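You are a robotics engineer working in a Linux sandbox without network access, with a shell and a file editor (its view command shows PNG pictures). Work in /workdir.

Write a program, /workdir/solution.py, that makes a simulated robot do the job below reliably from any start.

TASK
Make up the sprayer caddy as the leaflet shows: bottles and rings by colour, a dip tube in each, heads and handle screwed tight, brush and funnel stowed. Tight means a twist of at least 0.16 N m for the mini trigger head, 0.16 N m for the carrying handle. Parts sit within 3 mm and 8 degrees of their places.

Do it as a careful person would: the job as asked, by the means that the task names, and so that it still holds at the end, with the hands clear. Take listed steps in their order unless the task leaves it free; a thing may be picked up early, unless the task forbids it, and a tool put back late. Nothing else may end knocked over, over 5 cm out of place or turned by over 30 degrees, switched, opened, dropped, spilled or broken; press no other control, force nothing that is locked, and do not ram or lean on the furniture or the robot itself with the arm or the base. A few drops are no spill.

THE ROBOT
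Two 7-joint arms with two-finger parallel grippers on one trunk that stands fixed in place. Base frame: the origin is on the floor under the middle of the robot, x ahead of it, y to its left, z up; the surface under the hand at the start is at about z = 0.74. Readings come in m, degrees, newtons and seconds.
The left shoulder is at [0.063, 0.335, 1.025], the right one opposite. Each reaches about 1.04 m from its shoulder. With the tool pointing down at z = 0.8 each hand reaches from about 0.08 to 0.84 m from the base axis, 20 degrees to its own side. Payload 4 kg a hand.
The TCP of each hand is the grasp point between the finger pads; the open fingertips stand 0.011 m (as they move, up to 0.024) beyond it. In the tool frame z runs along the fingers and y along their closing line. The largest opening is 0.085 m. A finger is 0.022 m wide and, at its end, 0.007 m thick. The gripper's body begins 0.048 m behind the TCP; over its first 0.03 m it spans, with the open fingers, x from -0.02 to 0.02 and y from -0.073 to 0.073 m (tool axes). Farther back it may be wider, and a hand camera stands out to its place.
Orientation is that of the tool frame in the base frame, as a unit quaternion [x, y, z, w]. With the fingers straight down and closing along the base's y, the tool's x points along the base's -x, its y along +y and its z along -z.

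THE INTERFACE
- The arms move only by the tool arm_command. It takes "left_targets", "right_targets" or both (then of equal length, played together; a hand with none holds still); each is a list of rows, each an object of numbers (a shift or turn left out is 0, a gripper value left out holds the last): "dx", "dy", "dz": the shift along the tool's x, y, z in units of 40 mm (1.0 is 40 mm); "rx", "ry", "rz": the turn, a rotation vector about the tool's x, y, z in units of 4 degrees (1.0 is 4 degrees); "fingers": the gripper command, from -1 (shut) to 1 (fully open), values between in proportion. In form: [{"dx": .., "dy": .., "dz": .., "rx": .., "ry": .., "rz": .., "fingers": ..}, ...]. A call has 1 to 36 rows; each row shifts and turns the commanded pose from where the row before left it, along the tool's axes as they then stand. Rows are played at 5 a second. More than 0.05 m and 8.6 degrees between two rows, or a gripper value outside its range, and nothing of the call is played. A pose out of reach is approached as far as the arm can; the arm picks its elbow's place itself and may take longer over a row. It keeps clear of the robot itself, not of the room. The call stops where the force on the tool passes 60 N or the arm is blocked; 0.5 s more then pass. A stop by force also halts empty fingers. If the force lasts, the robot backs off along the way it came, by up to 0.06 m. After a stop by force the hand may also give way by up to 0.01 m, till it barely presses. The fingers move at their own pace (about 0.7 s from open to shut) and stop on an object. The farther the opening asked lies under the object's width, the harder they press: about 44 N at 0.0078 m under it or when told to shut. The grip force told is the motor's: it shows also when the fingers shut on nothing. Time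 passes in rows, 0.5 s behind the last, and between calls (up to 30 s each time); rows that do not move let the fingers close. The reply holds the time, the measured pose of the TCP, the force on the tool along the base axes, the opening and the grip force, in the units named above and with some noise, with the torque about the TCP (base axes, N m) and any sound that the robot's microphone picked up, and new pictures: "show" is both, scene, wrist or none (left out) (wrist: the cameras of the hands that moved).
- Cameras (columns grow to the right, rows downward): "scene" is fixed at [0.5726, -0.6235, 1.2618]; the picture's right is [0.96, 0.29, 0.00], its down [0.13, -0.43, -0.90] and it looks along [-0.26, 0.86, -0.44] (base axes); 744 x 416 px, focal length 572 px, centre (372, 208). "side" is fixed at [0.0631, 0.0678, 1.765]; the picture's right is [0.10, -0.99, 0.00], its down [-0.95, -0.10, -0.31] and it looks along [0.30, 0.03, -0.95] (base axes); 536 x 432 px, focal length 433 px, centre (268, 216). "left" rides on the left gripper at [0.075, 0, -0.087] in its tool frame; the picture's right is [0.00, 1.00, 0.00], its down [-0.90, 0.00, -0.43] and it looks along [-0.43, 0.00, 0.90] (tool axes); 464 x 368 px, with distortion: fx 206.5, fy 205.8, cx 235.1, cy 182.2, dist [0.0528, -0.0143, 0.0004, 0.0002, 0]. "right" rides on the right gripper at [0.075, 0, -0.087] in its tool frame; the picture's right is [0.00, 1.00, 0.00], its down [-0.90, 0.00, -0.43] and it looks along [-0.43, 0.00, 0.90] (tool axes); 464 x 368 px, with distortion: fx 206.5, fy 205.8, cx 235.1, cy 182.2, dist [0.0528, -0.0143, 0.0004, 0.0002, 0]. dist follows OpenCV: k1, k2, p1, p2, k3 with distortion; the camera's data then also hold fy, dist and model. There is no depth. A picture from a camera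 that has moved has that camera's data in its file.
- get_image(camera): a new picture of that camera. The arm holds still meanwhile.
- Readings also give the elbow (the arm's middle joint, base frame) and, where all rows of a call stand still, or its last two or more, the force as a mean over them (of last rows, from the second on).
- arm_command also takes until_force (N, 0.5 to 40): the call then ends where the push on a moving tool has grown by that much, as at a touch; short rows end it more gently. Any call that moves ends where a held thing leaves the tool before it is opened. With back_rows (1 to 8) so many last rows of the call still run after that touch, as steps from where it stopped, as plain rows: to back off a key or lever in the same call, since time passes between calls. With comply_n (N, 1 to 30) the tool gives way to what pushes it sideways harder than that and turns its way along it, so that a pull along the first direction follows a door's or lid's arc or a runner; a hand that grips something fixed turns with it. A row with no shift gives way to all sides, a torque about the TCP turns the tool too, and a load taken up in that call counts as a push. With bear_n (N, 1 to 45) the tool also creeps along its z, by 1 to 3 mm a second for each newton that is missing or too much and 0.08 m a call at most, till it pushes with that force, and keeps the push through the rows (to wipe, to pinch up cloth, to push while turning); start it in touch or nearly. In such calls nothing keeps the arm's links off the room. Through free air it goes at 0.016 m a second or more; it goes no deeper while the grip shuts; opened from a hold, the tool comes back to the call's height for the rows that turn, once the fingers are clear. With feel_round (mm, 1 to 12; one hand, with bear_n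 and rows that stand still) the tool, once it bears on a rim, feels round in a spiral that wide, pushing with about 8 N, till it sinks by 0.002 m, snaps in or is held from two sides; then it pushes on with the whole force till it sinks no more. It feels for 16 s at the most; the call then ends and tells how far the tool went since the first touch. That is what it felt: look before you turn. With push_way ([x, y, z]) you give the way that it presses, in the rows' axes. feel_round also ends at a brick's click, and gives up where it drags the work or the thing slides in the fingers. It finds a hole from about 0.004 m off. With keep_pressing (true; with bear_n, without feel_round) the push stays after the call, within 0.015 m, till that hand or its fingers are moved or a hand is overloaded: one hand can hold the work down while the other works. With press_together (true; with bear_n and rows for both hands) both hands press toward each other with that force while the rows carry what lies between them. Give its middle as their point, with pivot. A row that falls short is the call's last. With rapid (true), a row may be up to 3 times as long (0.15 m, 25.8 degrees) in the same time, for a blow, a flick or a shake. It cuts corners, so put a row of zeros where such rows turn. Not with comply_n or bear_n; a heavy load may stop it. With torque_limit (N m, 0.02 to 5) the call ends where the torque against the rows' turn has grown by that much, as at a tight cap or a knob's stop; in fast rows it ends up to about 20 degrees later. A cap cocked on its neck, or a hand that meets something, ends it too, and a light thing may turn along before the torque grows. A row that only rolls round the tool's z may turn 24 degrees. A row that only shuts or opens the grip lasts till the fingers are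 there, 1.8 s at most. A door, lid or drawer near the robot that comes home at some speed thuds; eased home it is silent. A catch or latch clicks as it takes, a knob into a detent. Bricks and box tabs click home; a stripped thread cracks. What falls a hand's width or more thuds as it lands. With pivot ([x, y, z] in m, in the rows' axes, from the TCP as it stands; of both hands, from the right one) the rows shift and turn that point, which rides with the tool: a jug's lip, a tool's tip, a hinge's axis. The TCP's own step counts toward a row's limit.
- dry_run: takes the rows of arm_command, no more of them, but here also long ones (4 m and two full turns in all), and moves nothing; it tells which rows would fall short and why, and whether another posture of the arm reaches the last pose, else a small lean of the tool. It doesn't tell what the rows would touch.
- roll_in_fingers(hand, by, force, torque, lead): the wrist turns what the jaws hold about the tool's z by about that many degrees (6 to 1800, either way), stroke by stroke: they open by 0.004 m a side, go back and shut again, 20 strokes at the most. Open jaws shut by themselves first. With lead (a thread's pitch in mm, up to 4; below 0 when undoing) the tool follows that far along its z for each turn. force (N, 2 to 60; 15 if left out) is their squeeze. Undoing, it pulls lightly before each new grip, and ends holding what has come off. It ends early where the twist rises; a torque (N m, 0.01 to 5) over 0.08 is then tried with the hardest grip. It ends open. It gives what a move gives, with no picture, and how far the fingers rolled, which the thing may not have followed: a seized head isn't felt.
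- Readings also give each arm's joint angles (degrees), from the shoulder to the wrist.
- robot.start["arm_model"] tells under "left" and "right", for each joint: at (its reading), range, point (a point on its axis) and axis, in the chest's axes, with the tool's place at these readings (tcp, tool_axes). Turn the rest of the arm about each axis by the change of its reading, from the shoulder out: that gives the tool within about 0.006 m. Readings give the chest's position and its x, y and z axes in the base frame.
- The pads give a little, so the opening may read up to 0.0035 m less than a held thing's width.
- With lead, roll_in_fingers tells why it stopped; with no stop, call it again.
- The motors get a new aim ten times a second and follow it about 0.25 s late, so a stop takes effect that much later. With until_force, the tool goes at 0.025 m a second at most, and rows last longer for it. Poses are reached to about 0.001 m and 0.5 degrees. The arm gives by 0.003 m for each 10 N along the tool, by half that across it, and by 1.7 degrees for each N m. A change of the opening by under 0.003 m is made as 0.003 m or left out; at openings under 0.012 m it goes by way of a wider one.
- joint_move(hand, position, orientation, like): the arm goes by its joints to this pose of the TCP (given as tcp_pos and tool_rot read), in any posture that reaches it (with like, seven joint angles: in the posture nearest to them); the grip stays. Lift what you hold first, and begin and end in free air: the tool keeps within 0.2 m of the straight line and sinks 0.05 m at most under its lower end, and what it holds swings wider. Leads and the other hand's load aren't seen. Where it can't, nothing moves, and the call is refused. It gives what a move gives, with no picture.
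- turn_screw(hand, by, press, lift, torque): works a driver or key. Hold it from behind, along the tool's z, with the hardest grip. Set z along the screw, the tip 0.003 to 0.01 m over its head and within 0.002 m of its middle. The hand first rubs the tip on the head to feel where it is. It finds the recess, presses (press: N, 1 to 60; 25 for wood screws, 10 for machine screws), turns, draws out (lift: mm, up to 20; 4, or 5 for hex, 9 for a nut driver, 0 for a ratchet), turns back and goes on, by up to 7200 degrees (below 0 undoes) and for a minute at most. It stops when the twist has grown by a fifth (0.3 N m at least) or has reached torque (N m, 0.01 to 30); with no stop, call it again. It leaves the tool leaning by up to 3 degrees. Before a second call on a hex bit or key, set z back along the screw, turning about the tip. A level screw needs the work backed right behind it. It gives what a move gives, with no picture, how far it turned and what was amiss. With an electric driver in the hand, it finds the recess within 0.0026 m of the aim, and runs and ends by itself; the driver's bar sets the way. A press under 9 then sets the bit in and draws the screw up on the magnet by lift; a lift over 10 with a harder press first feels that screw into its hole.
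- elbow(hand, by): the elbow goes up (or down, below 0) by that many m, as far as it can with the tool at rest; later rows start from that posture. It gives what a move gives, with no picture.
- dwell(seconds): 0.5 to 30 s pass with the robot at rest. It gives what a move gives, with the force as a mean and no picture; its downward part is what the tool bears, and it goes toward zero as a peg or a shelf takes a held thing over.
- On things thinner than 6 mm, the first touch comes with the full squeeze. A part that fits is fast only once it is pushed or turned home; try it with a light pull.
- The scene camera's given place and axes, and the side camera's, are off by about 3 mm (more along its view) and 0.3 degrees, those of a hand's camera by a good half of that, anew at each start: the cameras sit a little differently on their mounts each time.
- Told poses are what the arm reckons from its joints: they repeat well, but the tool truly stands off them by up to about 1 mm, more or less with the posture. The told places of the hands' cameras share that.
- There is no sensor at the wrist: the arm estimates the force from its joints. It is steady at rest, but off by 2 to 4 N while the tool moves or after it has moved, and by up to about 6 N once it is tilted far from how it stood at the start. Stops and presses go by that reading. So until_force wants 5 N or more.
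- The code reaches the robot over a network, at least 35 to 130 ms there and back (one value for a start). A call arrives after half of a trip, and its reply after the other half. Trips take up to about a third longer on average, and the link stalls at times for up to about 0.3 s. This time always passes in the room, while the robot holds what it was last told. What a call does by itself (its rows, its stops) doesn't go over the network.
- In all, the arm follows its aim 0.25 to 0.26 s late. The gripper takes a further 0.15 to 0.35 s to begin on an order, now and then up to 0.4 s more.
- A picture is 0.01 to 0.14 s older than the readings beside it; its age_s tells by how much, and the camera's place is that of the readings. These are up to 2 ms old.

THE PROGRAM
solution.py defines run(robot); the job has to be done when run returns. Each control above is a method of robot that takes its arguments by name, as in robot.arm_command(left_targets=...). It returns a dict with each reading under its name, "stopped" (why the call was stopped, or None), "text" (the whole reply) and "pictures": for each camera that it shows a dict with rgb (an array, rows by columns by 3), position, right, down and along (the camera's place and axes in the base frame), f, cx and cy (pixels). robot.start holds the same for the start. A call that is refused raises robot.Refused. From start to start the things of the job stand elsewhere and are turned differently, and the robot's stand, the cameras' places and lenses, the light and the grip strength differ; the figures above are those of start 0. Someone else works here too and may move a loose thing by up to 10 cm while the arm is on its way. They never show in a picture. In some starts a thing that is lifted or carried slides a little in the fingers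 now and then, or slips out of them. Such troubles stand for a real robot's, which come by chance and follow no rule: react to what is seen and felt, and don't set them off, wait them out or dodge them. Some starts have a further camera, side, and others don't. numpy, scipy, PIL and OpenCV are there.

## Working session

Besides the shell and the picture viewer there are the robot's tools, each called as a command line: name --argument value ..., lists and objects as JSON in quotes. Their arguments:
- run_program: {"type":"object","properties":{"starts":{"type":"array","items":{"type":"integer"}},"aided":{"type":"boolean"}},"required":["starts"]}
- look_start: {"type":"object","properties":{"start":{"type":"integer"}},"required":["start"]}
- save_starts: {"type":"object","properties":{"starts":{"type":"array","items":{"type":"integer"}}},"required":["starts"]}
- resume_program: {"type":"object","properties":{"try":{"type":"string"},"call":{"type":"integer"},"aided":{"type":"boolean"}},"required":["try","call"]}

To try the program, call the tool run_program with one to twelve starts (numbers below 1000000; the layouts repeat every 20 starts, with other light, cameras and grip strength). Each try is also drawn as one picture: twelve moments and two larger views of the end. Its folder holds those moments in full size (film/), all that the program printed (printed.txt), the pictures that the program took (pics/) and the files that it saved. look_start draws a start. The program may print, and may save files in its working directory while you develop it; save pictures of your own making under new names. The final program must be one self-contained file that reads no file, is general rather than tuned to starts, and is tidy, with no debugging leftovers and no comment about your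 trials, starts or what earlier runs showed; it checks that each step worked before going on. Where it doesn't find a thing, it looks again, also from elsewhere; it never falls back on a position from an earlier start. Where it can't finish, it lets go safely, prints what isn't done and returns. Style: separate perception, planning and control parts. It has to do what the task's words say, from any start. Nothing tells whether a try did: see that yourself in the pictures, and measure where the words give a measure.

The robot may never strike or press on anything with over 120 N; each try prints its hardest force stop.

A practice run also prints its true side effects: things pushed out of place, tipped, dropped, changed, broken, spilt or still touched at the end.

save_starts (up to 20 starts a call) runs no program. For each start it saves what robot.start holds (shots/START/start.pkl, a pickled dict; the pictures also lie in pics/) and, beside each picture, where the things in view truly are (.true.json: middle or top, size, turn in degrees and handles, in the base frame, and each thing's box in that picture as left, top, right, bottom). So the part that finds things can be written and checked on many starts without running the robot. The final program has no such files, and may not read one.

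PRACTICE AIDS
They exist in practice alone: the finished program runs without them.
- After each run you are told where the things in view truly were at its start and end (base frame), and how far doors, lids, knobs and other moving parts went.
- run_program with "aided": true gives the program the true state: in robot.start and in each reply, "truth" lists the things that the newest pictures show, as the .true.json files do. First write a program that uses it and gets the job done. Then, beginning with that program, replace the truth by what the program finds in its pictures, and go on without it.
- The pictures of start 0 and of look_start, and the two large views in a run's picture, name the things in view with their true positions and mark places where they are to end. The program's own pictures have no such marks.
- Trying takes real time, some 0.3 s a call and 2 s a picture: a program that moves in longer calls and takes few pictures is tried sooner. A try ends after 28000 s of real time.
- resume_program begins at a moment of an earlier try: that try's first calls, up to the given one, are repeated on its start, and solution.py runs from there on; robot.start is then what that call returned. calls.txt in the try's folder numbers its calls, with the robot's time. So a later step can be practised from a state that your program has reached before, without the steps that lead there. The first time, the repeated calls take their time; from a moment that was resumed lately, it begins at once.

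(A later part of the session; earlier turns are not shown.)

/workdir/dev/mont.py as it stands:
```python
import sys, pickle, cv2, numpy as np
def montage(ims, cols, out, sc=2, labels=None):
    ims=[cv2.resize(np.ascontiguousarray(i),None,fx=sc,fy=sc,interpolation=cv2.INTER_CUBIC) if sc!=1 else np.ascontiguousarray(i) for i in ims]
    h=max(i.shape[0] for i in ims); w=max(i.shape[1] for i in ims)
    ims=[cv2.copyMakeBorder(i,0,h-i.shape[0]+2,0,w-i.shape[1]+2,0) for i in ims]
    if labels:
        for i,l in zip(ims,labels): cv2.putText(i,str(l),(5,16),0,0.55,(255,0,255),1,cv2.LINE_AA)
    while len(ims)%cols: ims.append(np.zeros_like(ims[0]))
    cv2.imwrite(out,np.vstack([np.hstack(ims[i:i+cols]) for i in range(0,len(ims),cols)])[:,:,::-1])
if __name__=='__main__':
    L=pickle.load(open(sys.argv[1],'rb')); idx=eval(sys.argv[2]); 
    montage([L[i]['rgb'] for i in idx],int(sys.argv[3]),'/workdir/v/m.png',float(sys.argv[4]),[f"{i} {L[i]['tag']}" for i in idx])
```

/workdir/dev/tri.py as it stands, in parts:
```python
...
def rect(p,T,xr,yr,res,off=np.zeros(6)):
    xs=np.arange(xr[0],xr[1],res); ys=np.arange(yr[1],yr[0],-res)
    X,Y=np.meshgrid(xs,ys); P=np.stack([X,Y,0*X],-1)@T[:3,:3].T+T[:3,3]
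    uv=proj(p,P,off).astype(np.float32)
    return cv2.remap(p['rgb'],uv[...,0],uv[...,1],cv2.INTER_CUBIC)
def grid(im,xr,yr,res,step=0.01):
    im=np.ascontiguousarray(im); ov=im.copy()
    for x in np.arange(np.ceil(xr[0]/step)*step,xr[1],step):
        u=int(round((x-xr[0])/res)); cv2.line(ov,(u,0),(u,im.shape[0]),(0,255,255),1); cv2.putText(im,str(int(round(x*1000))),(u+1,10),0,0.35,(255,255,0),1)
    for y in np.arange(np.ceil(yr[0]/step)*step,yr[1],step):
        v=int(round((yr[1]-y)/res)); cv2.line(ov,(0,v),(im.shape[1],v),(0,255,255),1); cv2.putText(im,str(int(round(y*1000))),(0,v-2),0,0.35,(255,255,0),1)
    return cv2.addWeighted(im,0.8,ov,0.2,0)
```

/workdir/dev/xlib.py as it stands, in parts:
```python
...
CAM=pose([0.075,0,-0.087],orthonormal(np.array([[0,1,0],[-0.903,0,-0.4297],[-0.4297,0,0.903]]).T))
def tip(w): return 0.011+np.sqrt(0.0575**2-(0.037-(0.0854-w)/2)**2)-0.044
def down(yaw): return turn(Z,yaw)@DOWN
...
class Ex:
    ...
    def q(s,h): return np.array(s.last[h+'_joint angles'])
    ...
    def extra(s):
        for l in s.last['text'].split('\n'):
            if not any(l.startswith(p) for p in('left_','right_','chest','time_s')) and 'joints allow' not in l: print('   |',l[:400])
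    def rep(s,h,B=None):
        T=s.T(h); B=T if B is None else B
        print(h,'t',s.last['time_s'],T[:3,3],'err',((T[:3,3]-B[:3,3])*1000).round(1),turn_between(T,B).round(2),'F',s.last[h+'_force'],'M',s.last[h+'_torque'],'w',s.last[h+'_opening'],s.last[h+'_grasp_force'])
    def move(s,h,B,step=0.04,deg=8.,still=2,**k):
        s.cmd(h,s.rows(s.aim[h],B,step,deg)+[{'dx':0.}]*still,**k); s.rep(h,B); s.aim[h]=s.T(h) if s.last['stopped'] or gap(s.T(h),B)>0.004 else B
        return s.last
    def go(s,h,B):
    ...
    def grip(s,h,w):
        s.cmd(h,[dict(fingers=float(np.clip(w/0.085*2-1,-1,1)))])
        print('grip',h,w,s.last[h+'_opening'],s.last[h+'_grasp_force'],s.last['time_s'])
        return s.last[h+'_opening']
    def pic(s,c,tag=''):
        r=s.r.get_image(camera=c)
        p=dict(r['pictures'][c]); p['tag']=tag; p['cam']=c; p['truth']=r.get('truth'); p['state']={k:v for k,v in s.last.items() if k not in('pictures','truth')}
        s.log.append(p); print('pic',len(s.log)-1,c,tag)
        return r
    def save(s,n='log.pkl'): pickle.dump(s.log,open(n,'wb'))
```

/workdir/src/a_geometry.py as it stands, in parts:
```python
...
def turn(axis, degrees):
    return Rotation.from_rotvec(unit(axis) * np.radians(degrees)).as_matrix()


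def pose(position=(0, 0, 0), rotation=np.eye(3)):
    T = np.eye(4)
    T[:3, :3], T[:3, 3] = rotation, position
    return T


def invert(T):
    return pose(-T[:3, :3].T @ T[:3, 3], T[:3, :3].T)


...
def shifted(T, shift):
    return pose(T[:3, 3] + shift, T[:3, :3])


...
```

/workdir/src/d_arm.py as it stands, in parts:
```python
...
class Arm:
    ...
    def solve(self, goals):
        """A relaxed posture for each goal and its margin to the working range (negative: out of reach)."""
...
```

View /workdir/v/m.png

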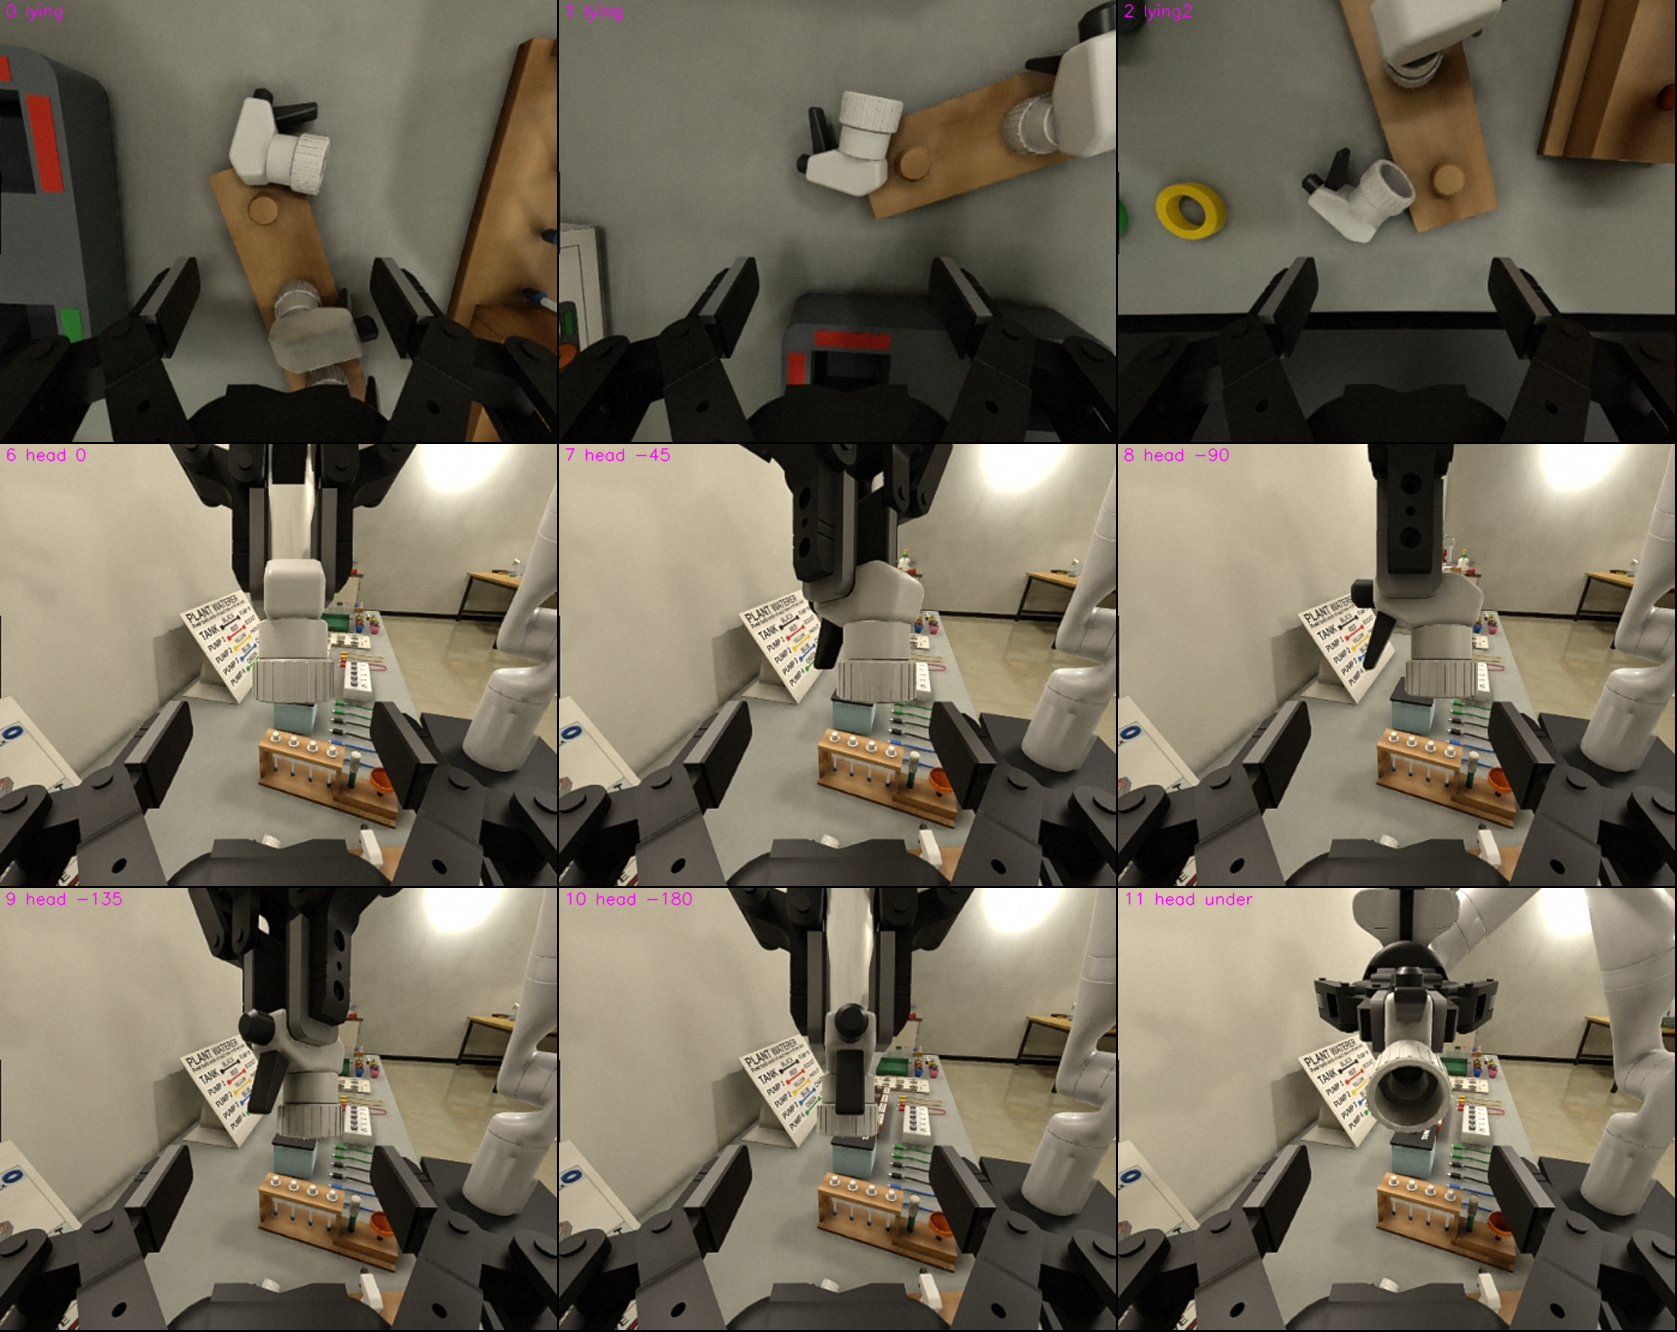

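View /workdir/start0/pics/000_scene.png

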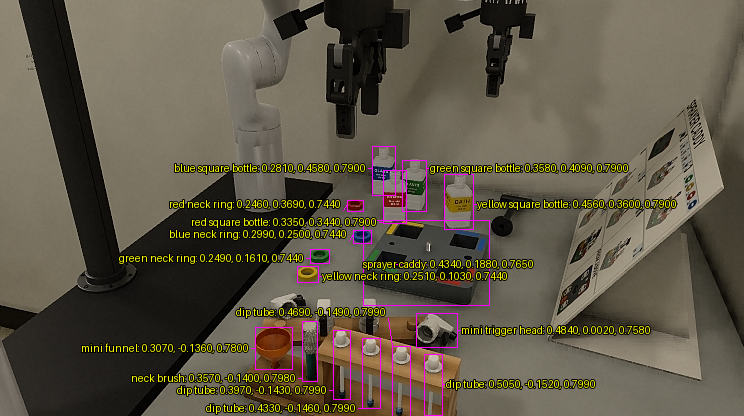

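```bash
cd /workdir; cat > dev/r1.py <<'E'
import sys; sys.path.insert(0,'/workdir/dev')
from tri import *; from mont import montage
L=pickle.load(open('/workdir/runs/006_start0/log.pkl','rb'))
def tool(p,h):
    T=np.eye(4); T[:3,:3]=Rot.from_quat(p['state'][h+'_tool_rot']).as_matrix(); T[:3,3]=p['state'][h+'_tcp_pos']; return T
ims=[]
res=0.0001
for i,ax,off in((8,0,0),(6,1,0.0),(10,1,0.0)):
    p=L[i]; T=tool(p,'right')
    M=np.eye(4)
    e=np.eye(3)
    M[:3,0]=e[ax]; M[:3,1]=-e[2]; M[:3,2]=np.cross(M[:3,0],M[:3,1])
    if ax==1: M[:3,3]=[0.011,0,0]
    print(i,(np.linalg.inv(T)@np.r_[p['position'],1]).round(4))
    xr=(-0.03,0.03); yr=(-0.062,0.0)
    ims.append(grid(rect(p,T@M,xr,yr,res),xr,yr,res,0.005))
montage(ims,3,'/workdir/v/m.png',1)
E
python3 dev/r1.py
```

```text
8 [ 3.00e-04 -9.97e-02  4.74e-02  1.00e+00]
6 [-0.1002 -0.0014  0.0471  1.    ]
10 [1.002e-01 5.000e-04 4.680e-02 1.000e+00]
```

View /workdir/v/m.png

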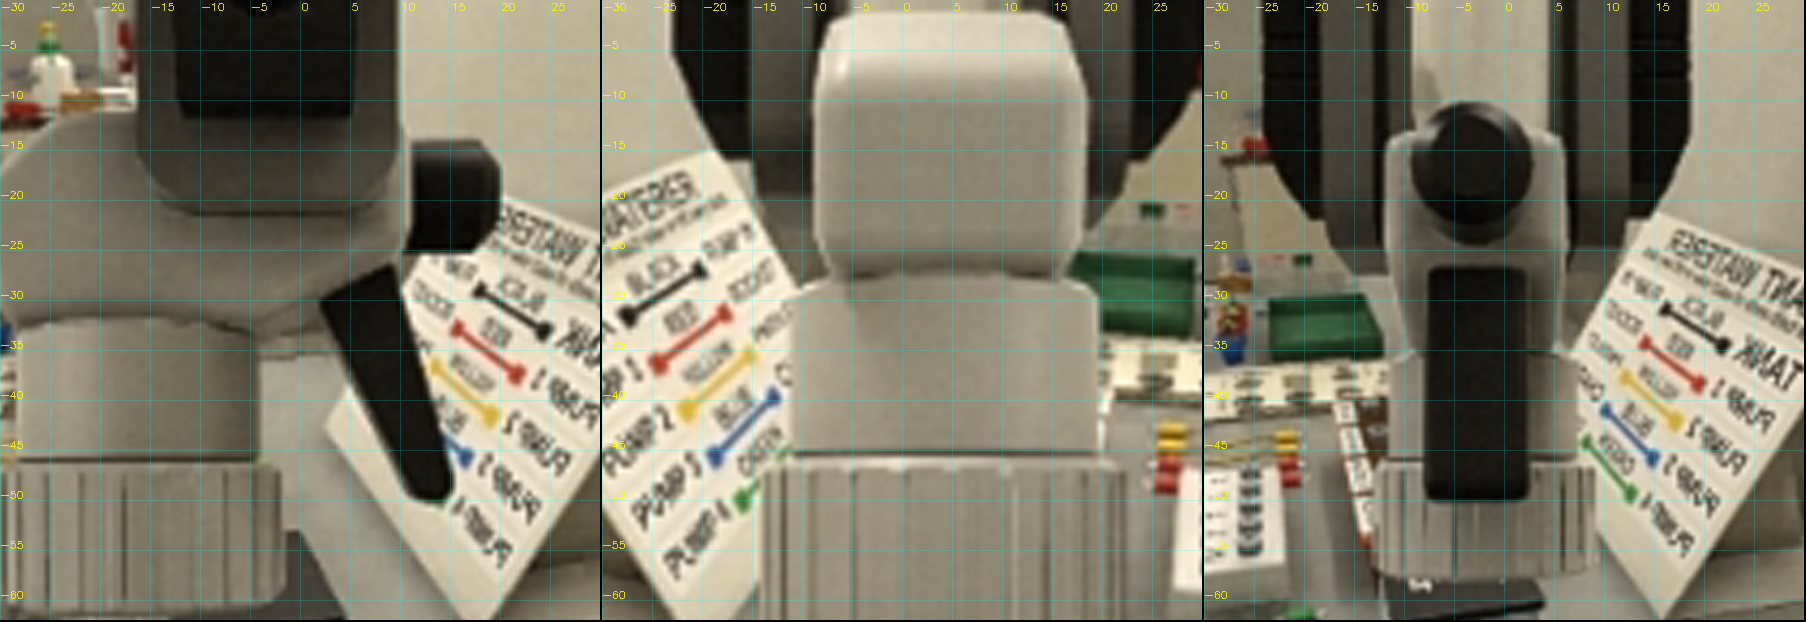

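```bash
cd /workdir; cat >> dev/xlib.py <<'E'
    def truth(s,name,near=None,cam='scene'):
        r=s.r.get_image(camera=cam); t=r['truth']; t=t['things'] if isinstance(t,dict) else t
        c=[k for k in t if name in k['name']]
        if near is not None: c.sort(key=lambda k:np.linalg.norm(np.array(k['centre'])[:len(near)]-near))
        s.things=t
        if c: print('truth',c[0]['name'],c[0]['centre'],c[0]['yaw'],c[0]['tilt'],c[0]['foot_top_z'])
        else: print('truth: no',name)
        return c[0] if c else None
    def look(x,h,target,dist,az,el,tag,roll=0):
        d=turn(Z,az)@np.array([np.cos(np.radians(el)),0,-np.sin(np.radians(el))])
        right=turn(Z,az)@-Y; dn=np.cross(d,right)
        C=pose(np.array(target)-dist*d,np.array([right,dn,d]).T@turn(Z,roll)@turn(X,-10))
        if x.go(h,C@invert(CAM)): x.pic(h,tag)
def run(robot):
    x=Ex(robot)
    try: main(x,robot)
    finally: x.save()
E
cat > dev/x5.py <<'E'
def main(x,robot):
    P=np.array([0.3809,0.1413])
    x.go('right',pose([0.40,-0.15,1.05],down(180)))
    def pick(h,p,ztip,yaw,w,wopen):
        T=pose([p[0],p[1],ztip+tip(w)],down(yaw)); H=T.copy(); H[2,3]=1.0
        x.go(h,H); x.grip(h,wopen); x.move(h,shifted(T,0.05*Z)); x.pic(h,'before'); x.move(h,T,step=0.015,until_force=15)
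        x.grip(h,w-0.008); x.pic(h,'gripped'); x.move(h,H); return T,H
    def hover(h,name,T,z,yaw):
        G=pose([P[0],P[1],z],down(yaw)); H=G.copy(); H[2,3]=1.0
        x.go(h,H); x.move(h,G); t=x.truth(name,G[:3,3])
        if t: G=shifted(G,np.r_[P-t['centre'][:2],0]); x.move(h,G)
        x.pic(h,'hover '+name); return G
    T,H=pick('left',[0.358,0.409],0.795,180,0.042,0.06)
    G=hover('left','green square',T,T[2,3]+0.045,176.3)
    x.look('right',[P[0],P[1],0.80],0.16,90,25,'side')
    x.move('left',shifted(G,-0.05*Z),step=0.01,until_force=12); x.truth('green square'); x.pic('right','in')
    x.grip('left',0.06); x.move('left',shifted(x.aim['left'],0.15*Z)); t=x.truth('green square'); x.pic('right','released')
    top=t['foot_top_z'][1]; P=np.array(t['centre'][:2])
    T,H=pick('left',[0.249,0.161],0.742,180,0.033,0.05)
    G=hover('left','green neck',T,T[2,3]+top-0.74+0.005,180); x.pic('right','ring')
    x.move('left',shifted(G,-0.03*Z),step=0.01,until_force=12); x.truth('green neck'); x.pic('right','in')
    x.grip('left',0.05); x.move('left',shifted(x.aim['left'],0.12*Z)); t=x.truth('green neck'); x.pic('right','released')
    x.go('left',pose([0.42,0.35,1.05],down(180)))
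    x.go('right',pose([0.40,-0.15,1.05],down(180)))
    x.look('left',[P[0],P[1],top+0.02],0.15,-90,20,'side')
    T,H=pick('right',[0.397,-0.143],0.840,180,0.012,0.03)
    G=hover('right','dip tube',T,T[2,3]+top-0.75+0.005,180); x.pic('left','tube')
    x.move('right',shifted(G,-0.06*Z),step=0.01,until_force=10); x.truth('dip tube',P); x.pic('left','half')
    x.move('right',shifted(G,-0.10*Z),step=0.01,until_force=12); x.truth('dip tube',P); x.pic('left','in')
    x.grip('right',0.03); x.move('right',shifted(x.aim['right'],0.1*Z)); t=x.truth('dip tube',P); x.pic('left','released')
    x.go('right',pose([0.40,-0.05,1.05],down(180)))
    T,H=pick('right',[0.393-0.011*np.cos(np.radians(108))*-1,-0.016+0.011*np.sin(np.radians(108))],0.779,108,0.019,0.04)
    G=pose([P[0],P[1],T[2,3]+top-0.75+0.015],down(108)); H=G.copy(); H[2,3]=1.0; x.go('right',H); x.move('right',G); x.pic('left','head'); x.pic('right','head')
    x.truth('trigger',P); x.truth('trigger',P,'left')
E
cat src/a_geometry.py src/d_arm.py dev/xlib.py dev/x5.py > solution.py
```

```text
(no output)
```

run_program --starts '[0]' --aided true

```text
start 0: the program ran to its end; ended at 120 s after 86 calls; force stops 0; side effects: cd head1 is still touched; picture: runs/007_start0/film.png
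truly, at the start (base frame, m): sprayer caddy middle [0.434, 0.188, 0.765], turned -93.0 degrees; blue square bottle middle [0.281, 0.458, 0.79], turned 3.0 degrees; blue neck ring middle [0.299, 0.25, 0.744], turned 65.0 degrees; dip tube middle [0.505, -0.152, 0.799], turned 85.0 degrees; red square bottle middle [0.335, 0.344, 0.79], turned -74.0 degrees; red neck ring middle [0.246, 0.369, 0.744], turned 121.0 degrees; dip tube middle [0.469, -0.149, 0.799], turned 85.0 degrees; yellow square bottle middle [0.456, 0.36, 0.79], turned -153.0 degrees; yellow neck ring middle [0.251, 0.103, 0.744], turned 88.0 degrees; dip tube middle [0.433, -0.146, 0.799], turned 85.0 degrees; green square bottle middle [0.358, 0.409, 0.79], turned 90.0 degrees; green neck ring middle [0.249, 0.161, 0.744], turned 91.0 degrees; dip tube middle [0.397, -0.143, 0.799], turned 85.0 degrees; neck brush middle [0.357, -0.14, 0.798], turned 85.0 degrees; mini funnel middle [0.307, -0.136, 0.78], turned 85.0 degrees; mini trigger head middle [0.484, 0.002, 0.758], turned 165.0 degrees
truly, at the end (base frame, m): sprayer caddy middle [0.434, 0.188, 0.765], turned -93.0 degrees; blue square bottle middle [0.281, 0.458, 0.79], turned 3.0 degrees; blue neck ring middle [0.299, 0.25, 0.744], turned 65.0 degrees; dip tube middle [0.505, -0.152, 0.799], turned 85.0 degrees; red square bottle middle [0.335, 0.344, 0.79], turned -74.0 degrees; red neck ring middle [0.246, 0.369, 0.744], turned 121.0 degrees; dip tube middle [0.469, -0.149, 0.799], turned 85.0 degrees; yellow square bottle middle [0.456, 0.36, 0.79], turned -153.0 degrees; yellow neck ring middle [0.251, 0.103, 0.744], turned 88.0 degrees; dip tube middle [0.433, -0.146, 0.799], turned 85.0 degrees; green square bottle middle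 [0.381, 0.142, 0.796], turned 87.0 degrees; green neck ring middle [0.38, 0.141, 0.828], turned 89.0 degrees; dip tube middle [0.381, 0.143, 0.812], turned 83.0 degrees; neck brush middle [0.357, -0.14, 0.798], turned 85.0 degrees; mini funnel middle [0.308, -0.136, 0.78], turned 85.0 degrees; mini trigger head middle [0.484, 0.002, 0.758], turned 165.0 degrees
nd): the force on the tool changed by as much as was asked; the commanded pose now lies on the row's line, as far along as the tool got
right t 97.7 [0.379  0.1427 0.8771] err [ 0.   0.7 10.6] 0.43 F [-0.5, 0.2, 1.6] M [0.06, -0.05, 0.15] w 0.012 33.5
truth dip tube [0.381, 0.143, 0.812] 83.0 1 [0.763, 0.861]
pic 17 left in
   | hardest press of base, trunk or arm so far: 64 N
   | stops so far: 1
grip right 0.03 0.0295 0.1 99.1
   | hardest press of base, trunk or arm so far: 64 N
   | stops so far: 1
right t 100.7 [0.3787 0.143  0.9768] err [-0.3  0.3 -0.3] 0.0 F [-0.3, 0.3, -0.3] M [0.04, 0.04, 0.15] w 0.0295 0.0
truth dip tube [0.381, 0.143, 0.812] 83.0 0 [0.763, 0.861]
pic 18 left released
   | hardest press of base, trunk or arm so far: 64 N
   | stops so far: 1
right t 103.1 [ 0.3999 -0.05    1.0494] err [-0.1  0.  -0.6] 0.2 F [-0.6, 0.2, 0.1] M [0.27, -0.07, 0.02] w 0.0295 0.0
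   | hardest press of base, trunk or arm so far: 64 N
   | stops so far: 1
right t 105.9 [ 0.3896 -0.0056  0.999 ] err [-0.  -0.1 -1. ] 0.07 F [0.4, 0.0, -0.5] M [0.16, 0.17, -0.03] w 0.0295 0.0
   | hardest press of base, trunk or arm so far: 64 N
   | stops so far: 1
grip right 0.04 0.0395 0.0 107.1
   | hardest press of base, trunk or arm so far: 64 N
   | stops so far: 1
right t 108.9 [ 0.3896 -0.006   0.8523] err [-0.  -0.5 -1.1] 0.07 F [0.3, 1.4, 0.6] M [-0.12, -0.03, 0.08] w 0.0395 0.1
pic 19 right before
   | hardest press of base, trunk or arm so far: 64 N
   | stops so far: 1
right t 112.0 [ 0.3895 -0.0057  0.802 ] err [-0.1 -0.2 -1.4] 0.07 F [-0.5, 0.4, 1.6] M [0.14, -0.01, -0.05] w 0.0395 0.0
   | hardest press of base, trunk or arm so far: 64 N
   | stops so far: 1
grip right 0.011 0.0185 29.3 114.0
pic 20 right gripped
   | hardest press of base, trunk or arm so far: 64 N
   | stops so far: 1
right t 116.1 [ 0.3895 -0.0061  0.9985] err [-0.1 -0.6 -1.5] 0.18 F [0.4, 0.2, -1.1] M [-0.01, 0.01, 0.07] w 0.0185 29.8
   | hardest press of base, trunk or arm so far: 64 N
   | stops so far: 1
right t 117.9 [0.3808 0.1418 0.9987] err [-0.2 -0.2 -1.3] 0.07 F [-0.5, -0.8, 0.0] M [0.19, 0.02, 0.1] w 0.0185 29.9
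   | hardest press of base, trunk or arm so far: 64 N
   | stops so far: 1
right t 119.5 [0.3813 0.1413 0.914 ] err [ 0.3 -0.7 -1.4] 0.07 F [0.0, 0.0, -0.1] M [0.11, -0.05, 0.13] w 0.018 28.9
pic 21 left head
pic 22 right head
truth mini trigger head [0.484, 0.002, 0.758] 165.0 103 [0.732, 0.785]
truth mini trigger head [0.484, 0.002, 0.758] 165.0 103 [0.732, 0.785]
```

```bash
cd /workdir; grep -v "stops so far\|hardest press of" runs/007_start0/printed.txt | cut -c1-200 | head -80;  grep -n "hardest press" runs/007_start0/printed.txt | head -3; python3 dev/mont.py runs/007_start0/log.pkl "[2,3,5,8,9,11,15,16,17,18,21,22]" 4 1
```

```text
right t 5.8 [ 0.3999 -0.1501  1.0515] err [-0.1 -0.1  1.5] 0.26 F [0.5, 1.5, 0.1] M [-0.1, 0.08, -0.17] w 0.0853 0.1
left t 11.4 [0.3589 0.4088 1.0002] err [ 0.9 -0.2  0.2] 0.23 F [0.3, -1.5, -1.1] M [0.37, -0.07, 0.06] w 0.0853 0.1
grip left 0.06 0.0605 0.0 12.8
left t 14.6 [0.3581 0.4092 0.8677] err [0.1 0.2 0.3] 0.38 F [-0.3, -0.6, 1.1] M [-0.03, -0.16, 0.08] w 0.0605 0.2
pic 0 left before
left t 17.7 [0.3581 0.4087 0.8179] err [ 0.1 -0.3  0.5] 0.38 F [-1.3, -0.4, 0.5] M [0.03, -0.18, 0.12] w 0.0605 0.1
grip left 0.034 0.042 38.8 19.6
pic 1 left gripped
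left t 21.7 [0.3585 0.4092 1.0005] err [0.5 0.2 0.5] 0.23 F [-0.5, -1.1, -0.2] M [0.17, -0.24, 0.02] w 0.042 38.0
left t 24.2 [0.3809 0.1412 1.001 ] err [ 0.  -0.1  1. ] 0.29 F [-0.6, 0.1, -0.3] M [0.03, -0.04, -0.05] w 0.042 37.8
left t 25.9 [0.3805 0.141  0.8628] err [-0.4 -0.3  0.4] 0.15 F [-0.3, -0.3, -0.9] M [-0.01, -0.02, 0.12] w 0.042 38.2
truth green square bottle [0.381, 0.142, 0.836] 87.0 0 [0.785, 0.886]
left t 27.3 [0.3808 0.14   0.863 ] err [ 0.  -0.6  0.6] 0.15 F [-0.5, 0.2, -0.9] M [-0.1, 0.0, 0.1] w 0.042 38.7
pic 2 left hover green square
jm [  16.   75.    0.  119. -108.   85. -167.] [  19.1   64.     1.8  114.8  -92.7   81.4 -147. ]
right t 34.0 [0.345  0.0821 0.8399] err [-35.9  12.5  60.7] 39.87 F [-1.7, 4.4, -0.1] M [-0.21, 0.08, -0.11] w 0.0853 0.2
pic 3 right side
STOP stopped in row 3 (left hand): the force on the tool changed by as much as was asked (hand on the other arm); the commanded pose now lies on the row's line, as far along as the tool got
   | the right wrist leant on something, up to 34 N
   | stopped in row 3 (left hand): the force on the tool changed by as much as was asked (hand on the other arm); the commanded pose now lies on the row's line, as far along as the tool got
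left t 35.5 [0.3811 0.139  0.8558] err [ 0.3 -1.6 43.4] 0.65 F [-1.2, 1.0, 3.8] M [-0.18, -0.15, 0.07] w 0.042 38.3
truth green square bottle [0.382, 0.14, 0.828] 86.0 0 [0.777, 0.879]
pic 4 right in
   | the right wrist leant on something, up to 8 N
grip left 0.06 0.0592 0.0 37.0
   | the right wrist leant on something, up to 8 N
left t 38.8 [0.3813 0.1383 1.0041] err [ 0.2 -0.7 -1.7] 0.49 F [-0.1, -0.9, -0.7] M [0.09, -0.17, -0.04] w 0.06 0.1
truth green square bottle [0.381, 0.142, 0.796] 87.0 0 [0.746, 0.847]
pic 5 right released
   | the right wrist leant on something, up to 7 N
left t 40.8 [0.2491 0.1601 0.9995] err [ 0.1 -0.9 -0.5] 0.57 F [-0.7, -0.4, 0.7] M [0.08, -0.17, 0.05] w 0.06 0.0
   | the right wrist leant on something, up to 6 N
grip left 0.05 0.05 0.0 42.0
   | the right wrist leant on something, up to 7 N
left t 44.0 [0.2486 0.1619 0.8149] err [-0.4  0.9 -0.6] 0.51 F [-0.2, -0.5, 0.5] M [0.01, -0.18, 0.16] w 0.05 0.1
pic 6 left before
   | the right wrist leant on something, up to 6 N
left t 47.1 [0.2482 0.1621 0.7648] err [-0.8  1.1 -0.7] 0.67 F [-0.2, -0.2, 2.2] M [0.12, -0.15, 0.1] w 0.05 0.0
   | the right wrist leant on something, up to 6 N
grip left 0.025 0.0328 38.1 48.5
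pic 7 left gripped
   | the right wrist leant on something, up to 7 N
left t 50.8 [0.2496 0.1601 0.9996] err [ 0.6 -0.9 -0.4] 0.74 F [-0.9, 0.1, -0.2] M [-0.14, -0.23, -0.01] w 0.0328 38.6
   | the right wrist leant on something, up to 7 N
left t 52.6 [0.3813 0.1413 0.9985] err [ 0.3 -0.7 -1.5] 0.74 F [-0.5, -0.1, 0.0] M [-0.09, -0.1, 0.02] w 0.0328 38.7
   | the right wrist leant on something, up to 7 N
left t 54.4 [0.3805 0.1429 0.8768] err [-0.5  0.9 -0.7] 0.71 F [0.2, 0.4, 0.8] M [-0.06, -0.11, 0.07] w 0.0328 39.0
truth green neck ring [0.381, 0.144, 0.857] 91.0 0 [0.852, 0.861]
   | the right wrist leant on something, up to 7 N
left t 55.7 [0.3811 0.1408 0.876 ] err [ 0.1  0.8 -1.5] 0.77 F [-0.1, 0.2, 0.5] M [-0.08, -0.09, 0.06] w 0.0328 38.2
pic 8 left hover green neck
pic 9 right ring
STOP stopped in row 3 (left hand): the force on the tool changed by as much as was asked; the commanded pose now lies on the row's line, as far along as the tool got
   | the right wrist leant on something, up to 7 N
   | stopped in row 3 (left hand): the force on the tool changed by as much as was asked; the commanded pose now lies on the row's line, as far along as the tool got
left t 57.3 [0.3811 0.1404 0.8716] err [ 0.1  0.4 24.1] 0.58 F [0.0, 0.3, 0.2] M [-0.03, -0.08, 0.05] w 0.0328 38.6
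truth green neck ring [0.382, 0.142, 0.851] 91.0 7 [0.845, 0.858]
pic 10 right in
   | the right wrist leant on something, up to 9 N
grip left 0.05 0.0495 0.0 58.9
   | the right wrist leant on something, up to 9 N
left t 60.5 [0.3808 0.1404 0.9918] err [-0.3  0.   0.2] 0.11 F [0.2, 0.1, -1.1] M [-0.07, -0.17, -0.04] w 0.0495 0.1
truth green neck ring [0.38, 0.141, 0.828] 89.0 0 [0.824, 0.833]
pic 11 right released
   | the right wrist leant on something, up to 7 N
left t 62.9 [0.421  0.3494 1.0504] err [ 1.  -0.6  0.4] 0.36 F [0.4, -0.7, 0.2] M [0.0, 0.0, 0.14] w 0.05 0.1
right t 74.2 [ 0.2959 -0.1617  1.0843] err [-104.1  -11.7   34.3] 40.21 F [-0.7, -0.7, -1.1] M [0.07, -0.05, 0.2] w 0.0853 0.0
unreachable left [[ -29.4258   69.1504    0.1545  115.4834  -60.9151   83.3027 -175.8732]] [-9.8732]
right t 76.4 [ 0.3962 -0.1427  0.9988] err [-0.8  0.3 -1.2] 0.47 F [0.7, -0.2, -0.2] M [0.16, 0.07, 0.02] w 0.0853 0.0
grip right 0.03 0.03 0.1 78.0
right t 79.6 [ 0.3958 -0.1433  0.9144] err [-1.2 -0.3 -0.1] 0.47 F [0.0, -0.3, 0.6] M [0.12, 0.04, 0.11] w 0.03 0.1
pic 12 right before
right t 82.7 [ 0.3958 -0.1431  0.8641] err [-1.2 -0.1 -0.4] 0.47 F [0.2, 0.0, 0.6] M [0.14, 0.14, 0.13] w 0.03 0.1
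grip right 0.004 0.012 32.2 84.1
pic 13 right gripped
right t 86.0 [ 0.3962 -0.1429  0.9996] err [-0.8  0.1 -0.4] 0.47 F [-0.6, 0.9, -0.1] M [0.13, 0.0, 0.15] w 0.012 32.4
right t 88.6 [0.3804 0.1416 0.9995] err [-0.6 -0.4 -0.5] 0.47 F [-0.7, 0.0, 0.8] M [0.11, -0.06, 0.15] w 0.012 33.4
right t 89.8 [0.3809 0.1416 0.9662] err [-0.1 -0.4 -0.3] 0.47 F [-0.2, 0.4, -0.3] M [0.08, -0.06, 0.13] w 0.012 33.5
truth dip tube [0.383, 0.142, 0.901] 83.0 0 [0.852, 0.95]
right t 91.2 [0.3787 0.142  0.9663] err [-0.3  0.  -0.2] 0.47 F [0.7, 0.2, -0.8] M [0.11, -0.18, 0.15] w 0.012 33.5
20:   | hardest press of base, trunk or arm so far: 64 N
27:   | hardest press of base, trunk or arm so far: 64 N
31:   | hardest press of base, trunk or arm so far: 64 N
```

View /workdir/v/m.png

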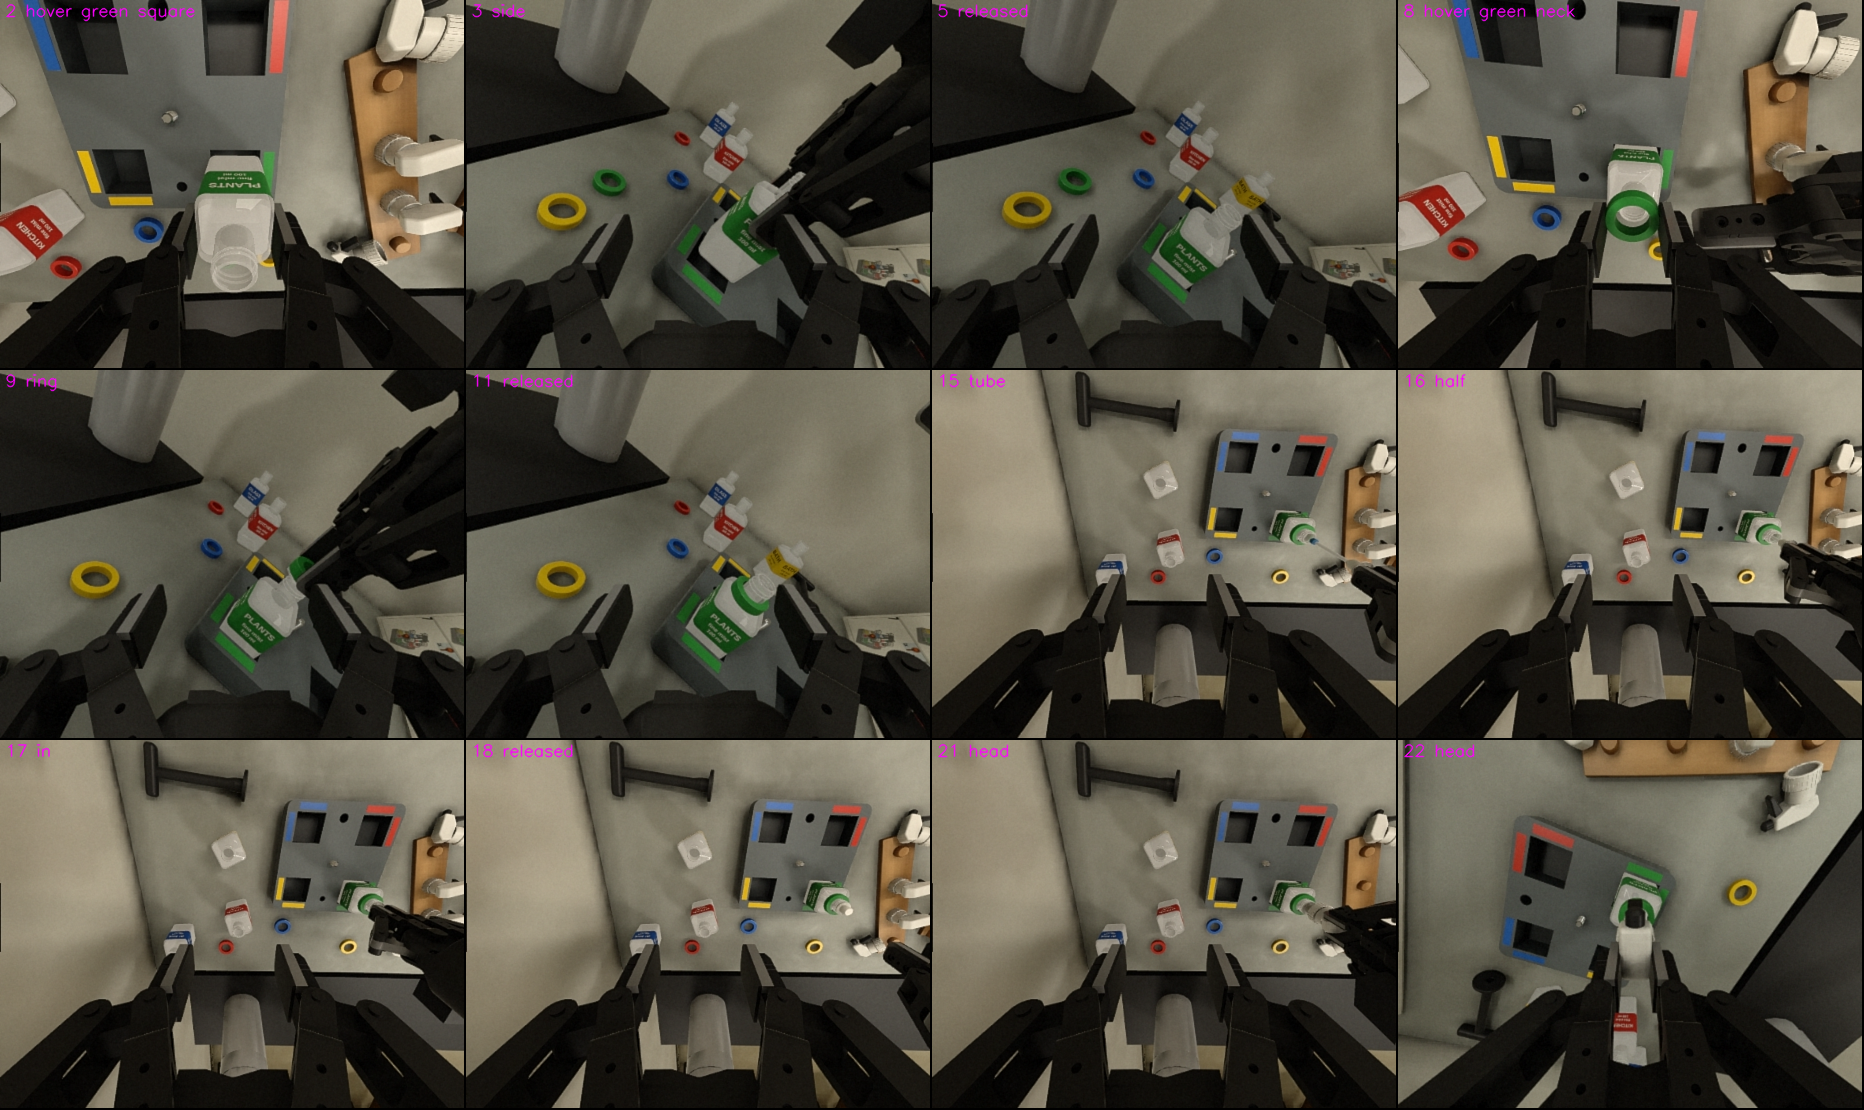

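```bash
cd /workdir; tail -8 runs/007_start0/calls.txt | cut -c1-200; python3 - <<'E'
s=open('dev/xlib.py').read()
s=s.replace("and 'joints allow' not in l:","and 'joints allow' not in l and 'stops so far' not in l and 'hardest press of' not in l and not l.startswith('stopped in'):")
open('dev/xlib.py','w').write(s)
E
cat > dev/x6.py <<'E'
def main(x,robot):
    P=np.array([0.381,0.142]); h='right'
    x.look('left',[P[0],P[1],0.86],0.13,-60,35,'side')
    A=x.aim[h]
    x.move(h,shifted(A,-0.045*Z),step=0.01,until_force=8); x.pic('left','touch')
    x.last=robot.arm_command(right_targets=[{'dx':0.}]*3,bear_n=10,feel_round=4); x.extra(); x.rep(h); x.pic('left','felt'); x.aim[h]=x.T(h); print(x.q(h))
    for k in range(3):
        x.last=robot.arm_command(right_targets=[{'rz':3.}]*5+[{'dx':0.}]*2,bear_n=6,torque_limit=0.25); x.extra(); print(x.last['stopped']); x.rep(h); print(x.q(h)); x.pic('left','turned')
        x.truth('caddy')
E
cat src/a_geometry.py src/d_arm.py dev/xlib.py dev/x6.py > solution.py
```

```text
79 114.1 s get_image
80 116.1 s arm_command
81 117.9 s arm_command
82 119.5 s arm_command
83 119.6 s get_image
84 119.7 s get_image
85 119.8 s get_image
86 119.9 s get_image
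```

resume_program --try "007_start0" --call 82 --aided true

```text
start 0: the program ran to its end; ended at 144 s after 13 calls; force stops 1, the hardest at 65 N; side effects: cd head1 is still touched; picture: runs/008_start0/film.png
truly, at the start (base frame, m): sprayer caddy middle [0.434, 0.188, 0.765], turned -93.0 degrees; blue square bottle middle [0.281, 0.458, 0.79], turned 3.0 degrees; blue neck ring middle [0.299, 0.25, 0.744], turned 65.0 degrees; dip tube middle [0.505, -0.152, 0.799], turned 85.0 degrees; red square bottle middle [0.335, 0.344, 0.79], turned -74.0 degrees; red neck ring middle [0.246, 0.369, 0.744], turned 121.0 degrees; dip tube middle [0.469, -0.149, 0.799], turned 85.0 degrees; yellow square bottle middle [0.456, 0.36, 0.79], turned -153.0 degrees; yellow neck ring middle [0.251, 0.103, 0.744], turned 88.0 degrees; dip tube middle [0.433, -0.146, 0.799], turned 85.0 degrees; green square bottle middle [0.358, 0.409, 0.79], turned 90.0 degrees; green neck ring middle [0.249, 0.161, 0.744], turned 91.0 degrees; dip tube middle [0.397, -0.143, 0.799], turned 85.0 degrees; neck brush middle [0.357, -0.14, 0.798], turned 85.0 degrees; mini funnel middle [0.307, -0.136, 0.78], turned 85.0 degrees; mini trigger head middle [0.484, 0.002, 0.758], turned 165.0 degrees
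truly, at the end (base frame, m): sprayer caddy middle [0.434, 0.188, 0.765], turned -93.0 degrees; blue square bottle middle [0.281, 0.458, 0.79], turned 3.0 degrees; blue neck ring middle [0.299, 0.25, 0.744], turned 65.0 degrees; dip tube middle [0.505, -0.152, 0.799], turned 85.0 degrees; red square bottle middle [0.335, 0.344, 0.79], turned -74.0 degrees; red neck ring middle [0.246, 0.369, 0.744], turned 121.0 degrees; dip tube middle [0.469, -0.149, 0.799], turned 85.0 degrees; yellow square bottle middle [0.456, 0.36, 0.79], turned -153.0 degrees; yellow neck ring middle [0.251, 0.103, 0.744], turned 88.0 degrees; dip tube middle [0.433, -0.146, 0.799], turned 85.0 degrees; green square bottle middle [0.379, 0.141, 0.797], turned 87.0 degrees; green neck ring middle [0.376, 0.141, 0.829], turned 90.0 degrees; dip tube middle [0.377, 0.141, 0.813], turned 12.0 degrees; neck brush middle [0.357, -0.14, 0.798], turned 85.0 degrees; mini funnel middle [0.308, -0.136, 0.78], turned 85.0 degrees; mini trigger head middle [0.484, 0.002, 0.758], turned 165.0 degrees
unreachable left [[ -37.2403   69.4667   -1.7525  152.3476  -99.7922   70.0061 -135.4187]] [-14.3476]
STOP stopped in row 3 (right hand): the force on the tool changed by as much as was asked; the commanded pose now lies on the row's line, as far along as the tool got
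right t 121.0 [0.3817 0.1417 0.9005] err [ 0.6  0.4 31.6] 0.0 F [-0.6, -0.2, 1.4] M [0.33, -0.02, 0.11] w 0.018 30.1
pic 0 left touch
   | the right tool went since the first touch: [0.0012, -0.0012, 0.0001]
right t 138.3 [0.3827 0.1408 0.9009] err [0. 0. 0.] 0.0 F [1.1, -0.8, 8.4] M [0.0, 0.21, 0.14] w 0.018 29.1
pic 1 left felt
[  65.7   42.8   19.5   72.1  -13.9   67.3 -117.1]
None
right t 141.0 [0.3812 0.1412 0.9004] err [0. 0. 0.] 0.0 F [-0.1, -0.9, 4.2] M [0.23, 0.12, 0.11] w 0.018 29.6
[  72.9   44.8   33.9   72.6  -24.7   69.7 -169.9]
pic 2 left turned
truth sprayer caddy [0.434, 0.188, 0.765] -93.0 0 [0.74, 0.79]
   | right hand out of reach, approached as far as the arm can: row 3 (row 3: joint 7 at its end (1 is at the shoulder); short by 0.0 m and 4.0 degrees)
stopped in row 4 (right hand): the force on the tool passed its limit at 65 N (the readings are from after the stop); the commanded pose is now the measured one
right t 142.9 [0.3705 0.1412 0.8973] err [0. 0. 0.] 0.0 F [1.5, -0.1, 1.8] M [0.2, 0.15, -0.16] w 0.018 30.0
[  89.3   64.7   84.2   72.3  -62.6   93.7 -176.5]
pic 3 left turned
truth sprayer caddy [0.434, 0.188, 0.765] -93.0 0 [0.74, 0.79]
   | right hand out of reach, approached as far as the arm can: row 1 (row 1: joint 7 at its end (1 is at the shoulder); short by 0.0 m and 12.0 degrees)
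None
right t 144.0 [0.3703 0.1414 0.8973] err [0. 0. 0.] 0.0 F [1.6, 0.1, 2.3] M [0.18, 0.13, -0.12] w 0.018 30.3
[  89.3   64.7   84.1   72.3  -62.5   93.6 -176.6]
pic 4 left turned
truth sprayer caddy [0.434, 0.188, 0.765] -93.0 0 [0.74, 0.79]
```

```bash
cd /workdir; cat >> dev/xlib.py <<'E'
def view(x,h,target,dist,azs,els,zmin=0.87,rolls=range(-90,91,30)):
    G=[]
    for az in azs:
      for el in els:
        d=turn(Z,az)@np.array([np.cos(np.radians(el)),0,-np.sin(np.radians(el))])
        right=turn(Z,az)@-Y; dn=np.cross(d,right)
        for roll in rolls:
          for pitch in (-5,-15,-25):
            C=pose(np.array(target)-dist*d,np.array([right,dn,d]).T@turn(Z,roll)@turn(X,pitch)); G.append((C@invert(CAM),el,roll,pitch))
    Ts=np.array([g[0] for g in G]); q,m=x.arm[h].solve(Ts)
    pts=np.array([[0,0.06,0.012],[0,-0.06,0.012],[0,0.075,-0.04],[0,-0.075,-0.04],[-0.06,0,-0.12],[0.1,0,-0.11],[0.09,0.046,-0.18],[0.09,-0.046,-0.18],[-0.05,0,-0.3]])
    W=np.einsum('nij,kj->nki',Ts[:,:3,:3],pts)+Ts[:,None,:3,3]
    low=W[...,2].min(1); near=np.linalg.norm(W[...,:2]-np.array(target)[:2],axis=2).min(1)
    sc=np.minimum(m,15)-0.5*np.array([g[1] for g in G])-0.03*np.abs([g[2] for g in G])-1000*(low<zmin)-1000*(m<3)-1000*(near<0.085)
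    i=np.argmax(sc); print('view',G[i][1:],m[i],low[i],near[i],q[i].round())
    return x.go(h,Ts[i]) if sc[i]>-500 else False
E
cat > dev/x6.py <<'E'
def main(x,robot):
    P=np.array([0.381,0.142]); h='right'
    view(x,'left',[P[0],P[1],0.86],0.2,range(-130,-40,10),range(10,50,5))
    A=x.aim[h]
    x.move(h,shifted(A,0.05*Z)); A=A@pose(rotation=turn(Z,-250)); x.go(h,shifted(A,0.05*Z)); x.move(h,A); print(x.q(h)); x.pic('left','over')
    x.move(h,shifted(A,-0.045*Z),step=0.01,until_force=8); x.pic('left','touch')
    for k in range(4):
        x.last=robot.arm_command(right_targets=[{'rz':3.}]*6+[{'dx':0.}]*2,bear_n=6,torque_limit=0.25); x.extra(); print(x.last['stopped']); x.rep(h); print(x.q(h)); x.pic('left','turned')
    x.truth('caddy')
E
cat src/a_geometry.py src/d_arm.py dev/xlib.py dev/x6.py > solution.py
```

```text
(no output)
```

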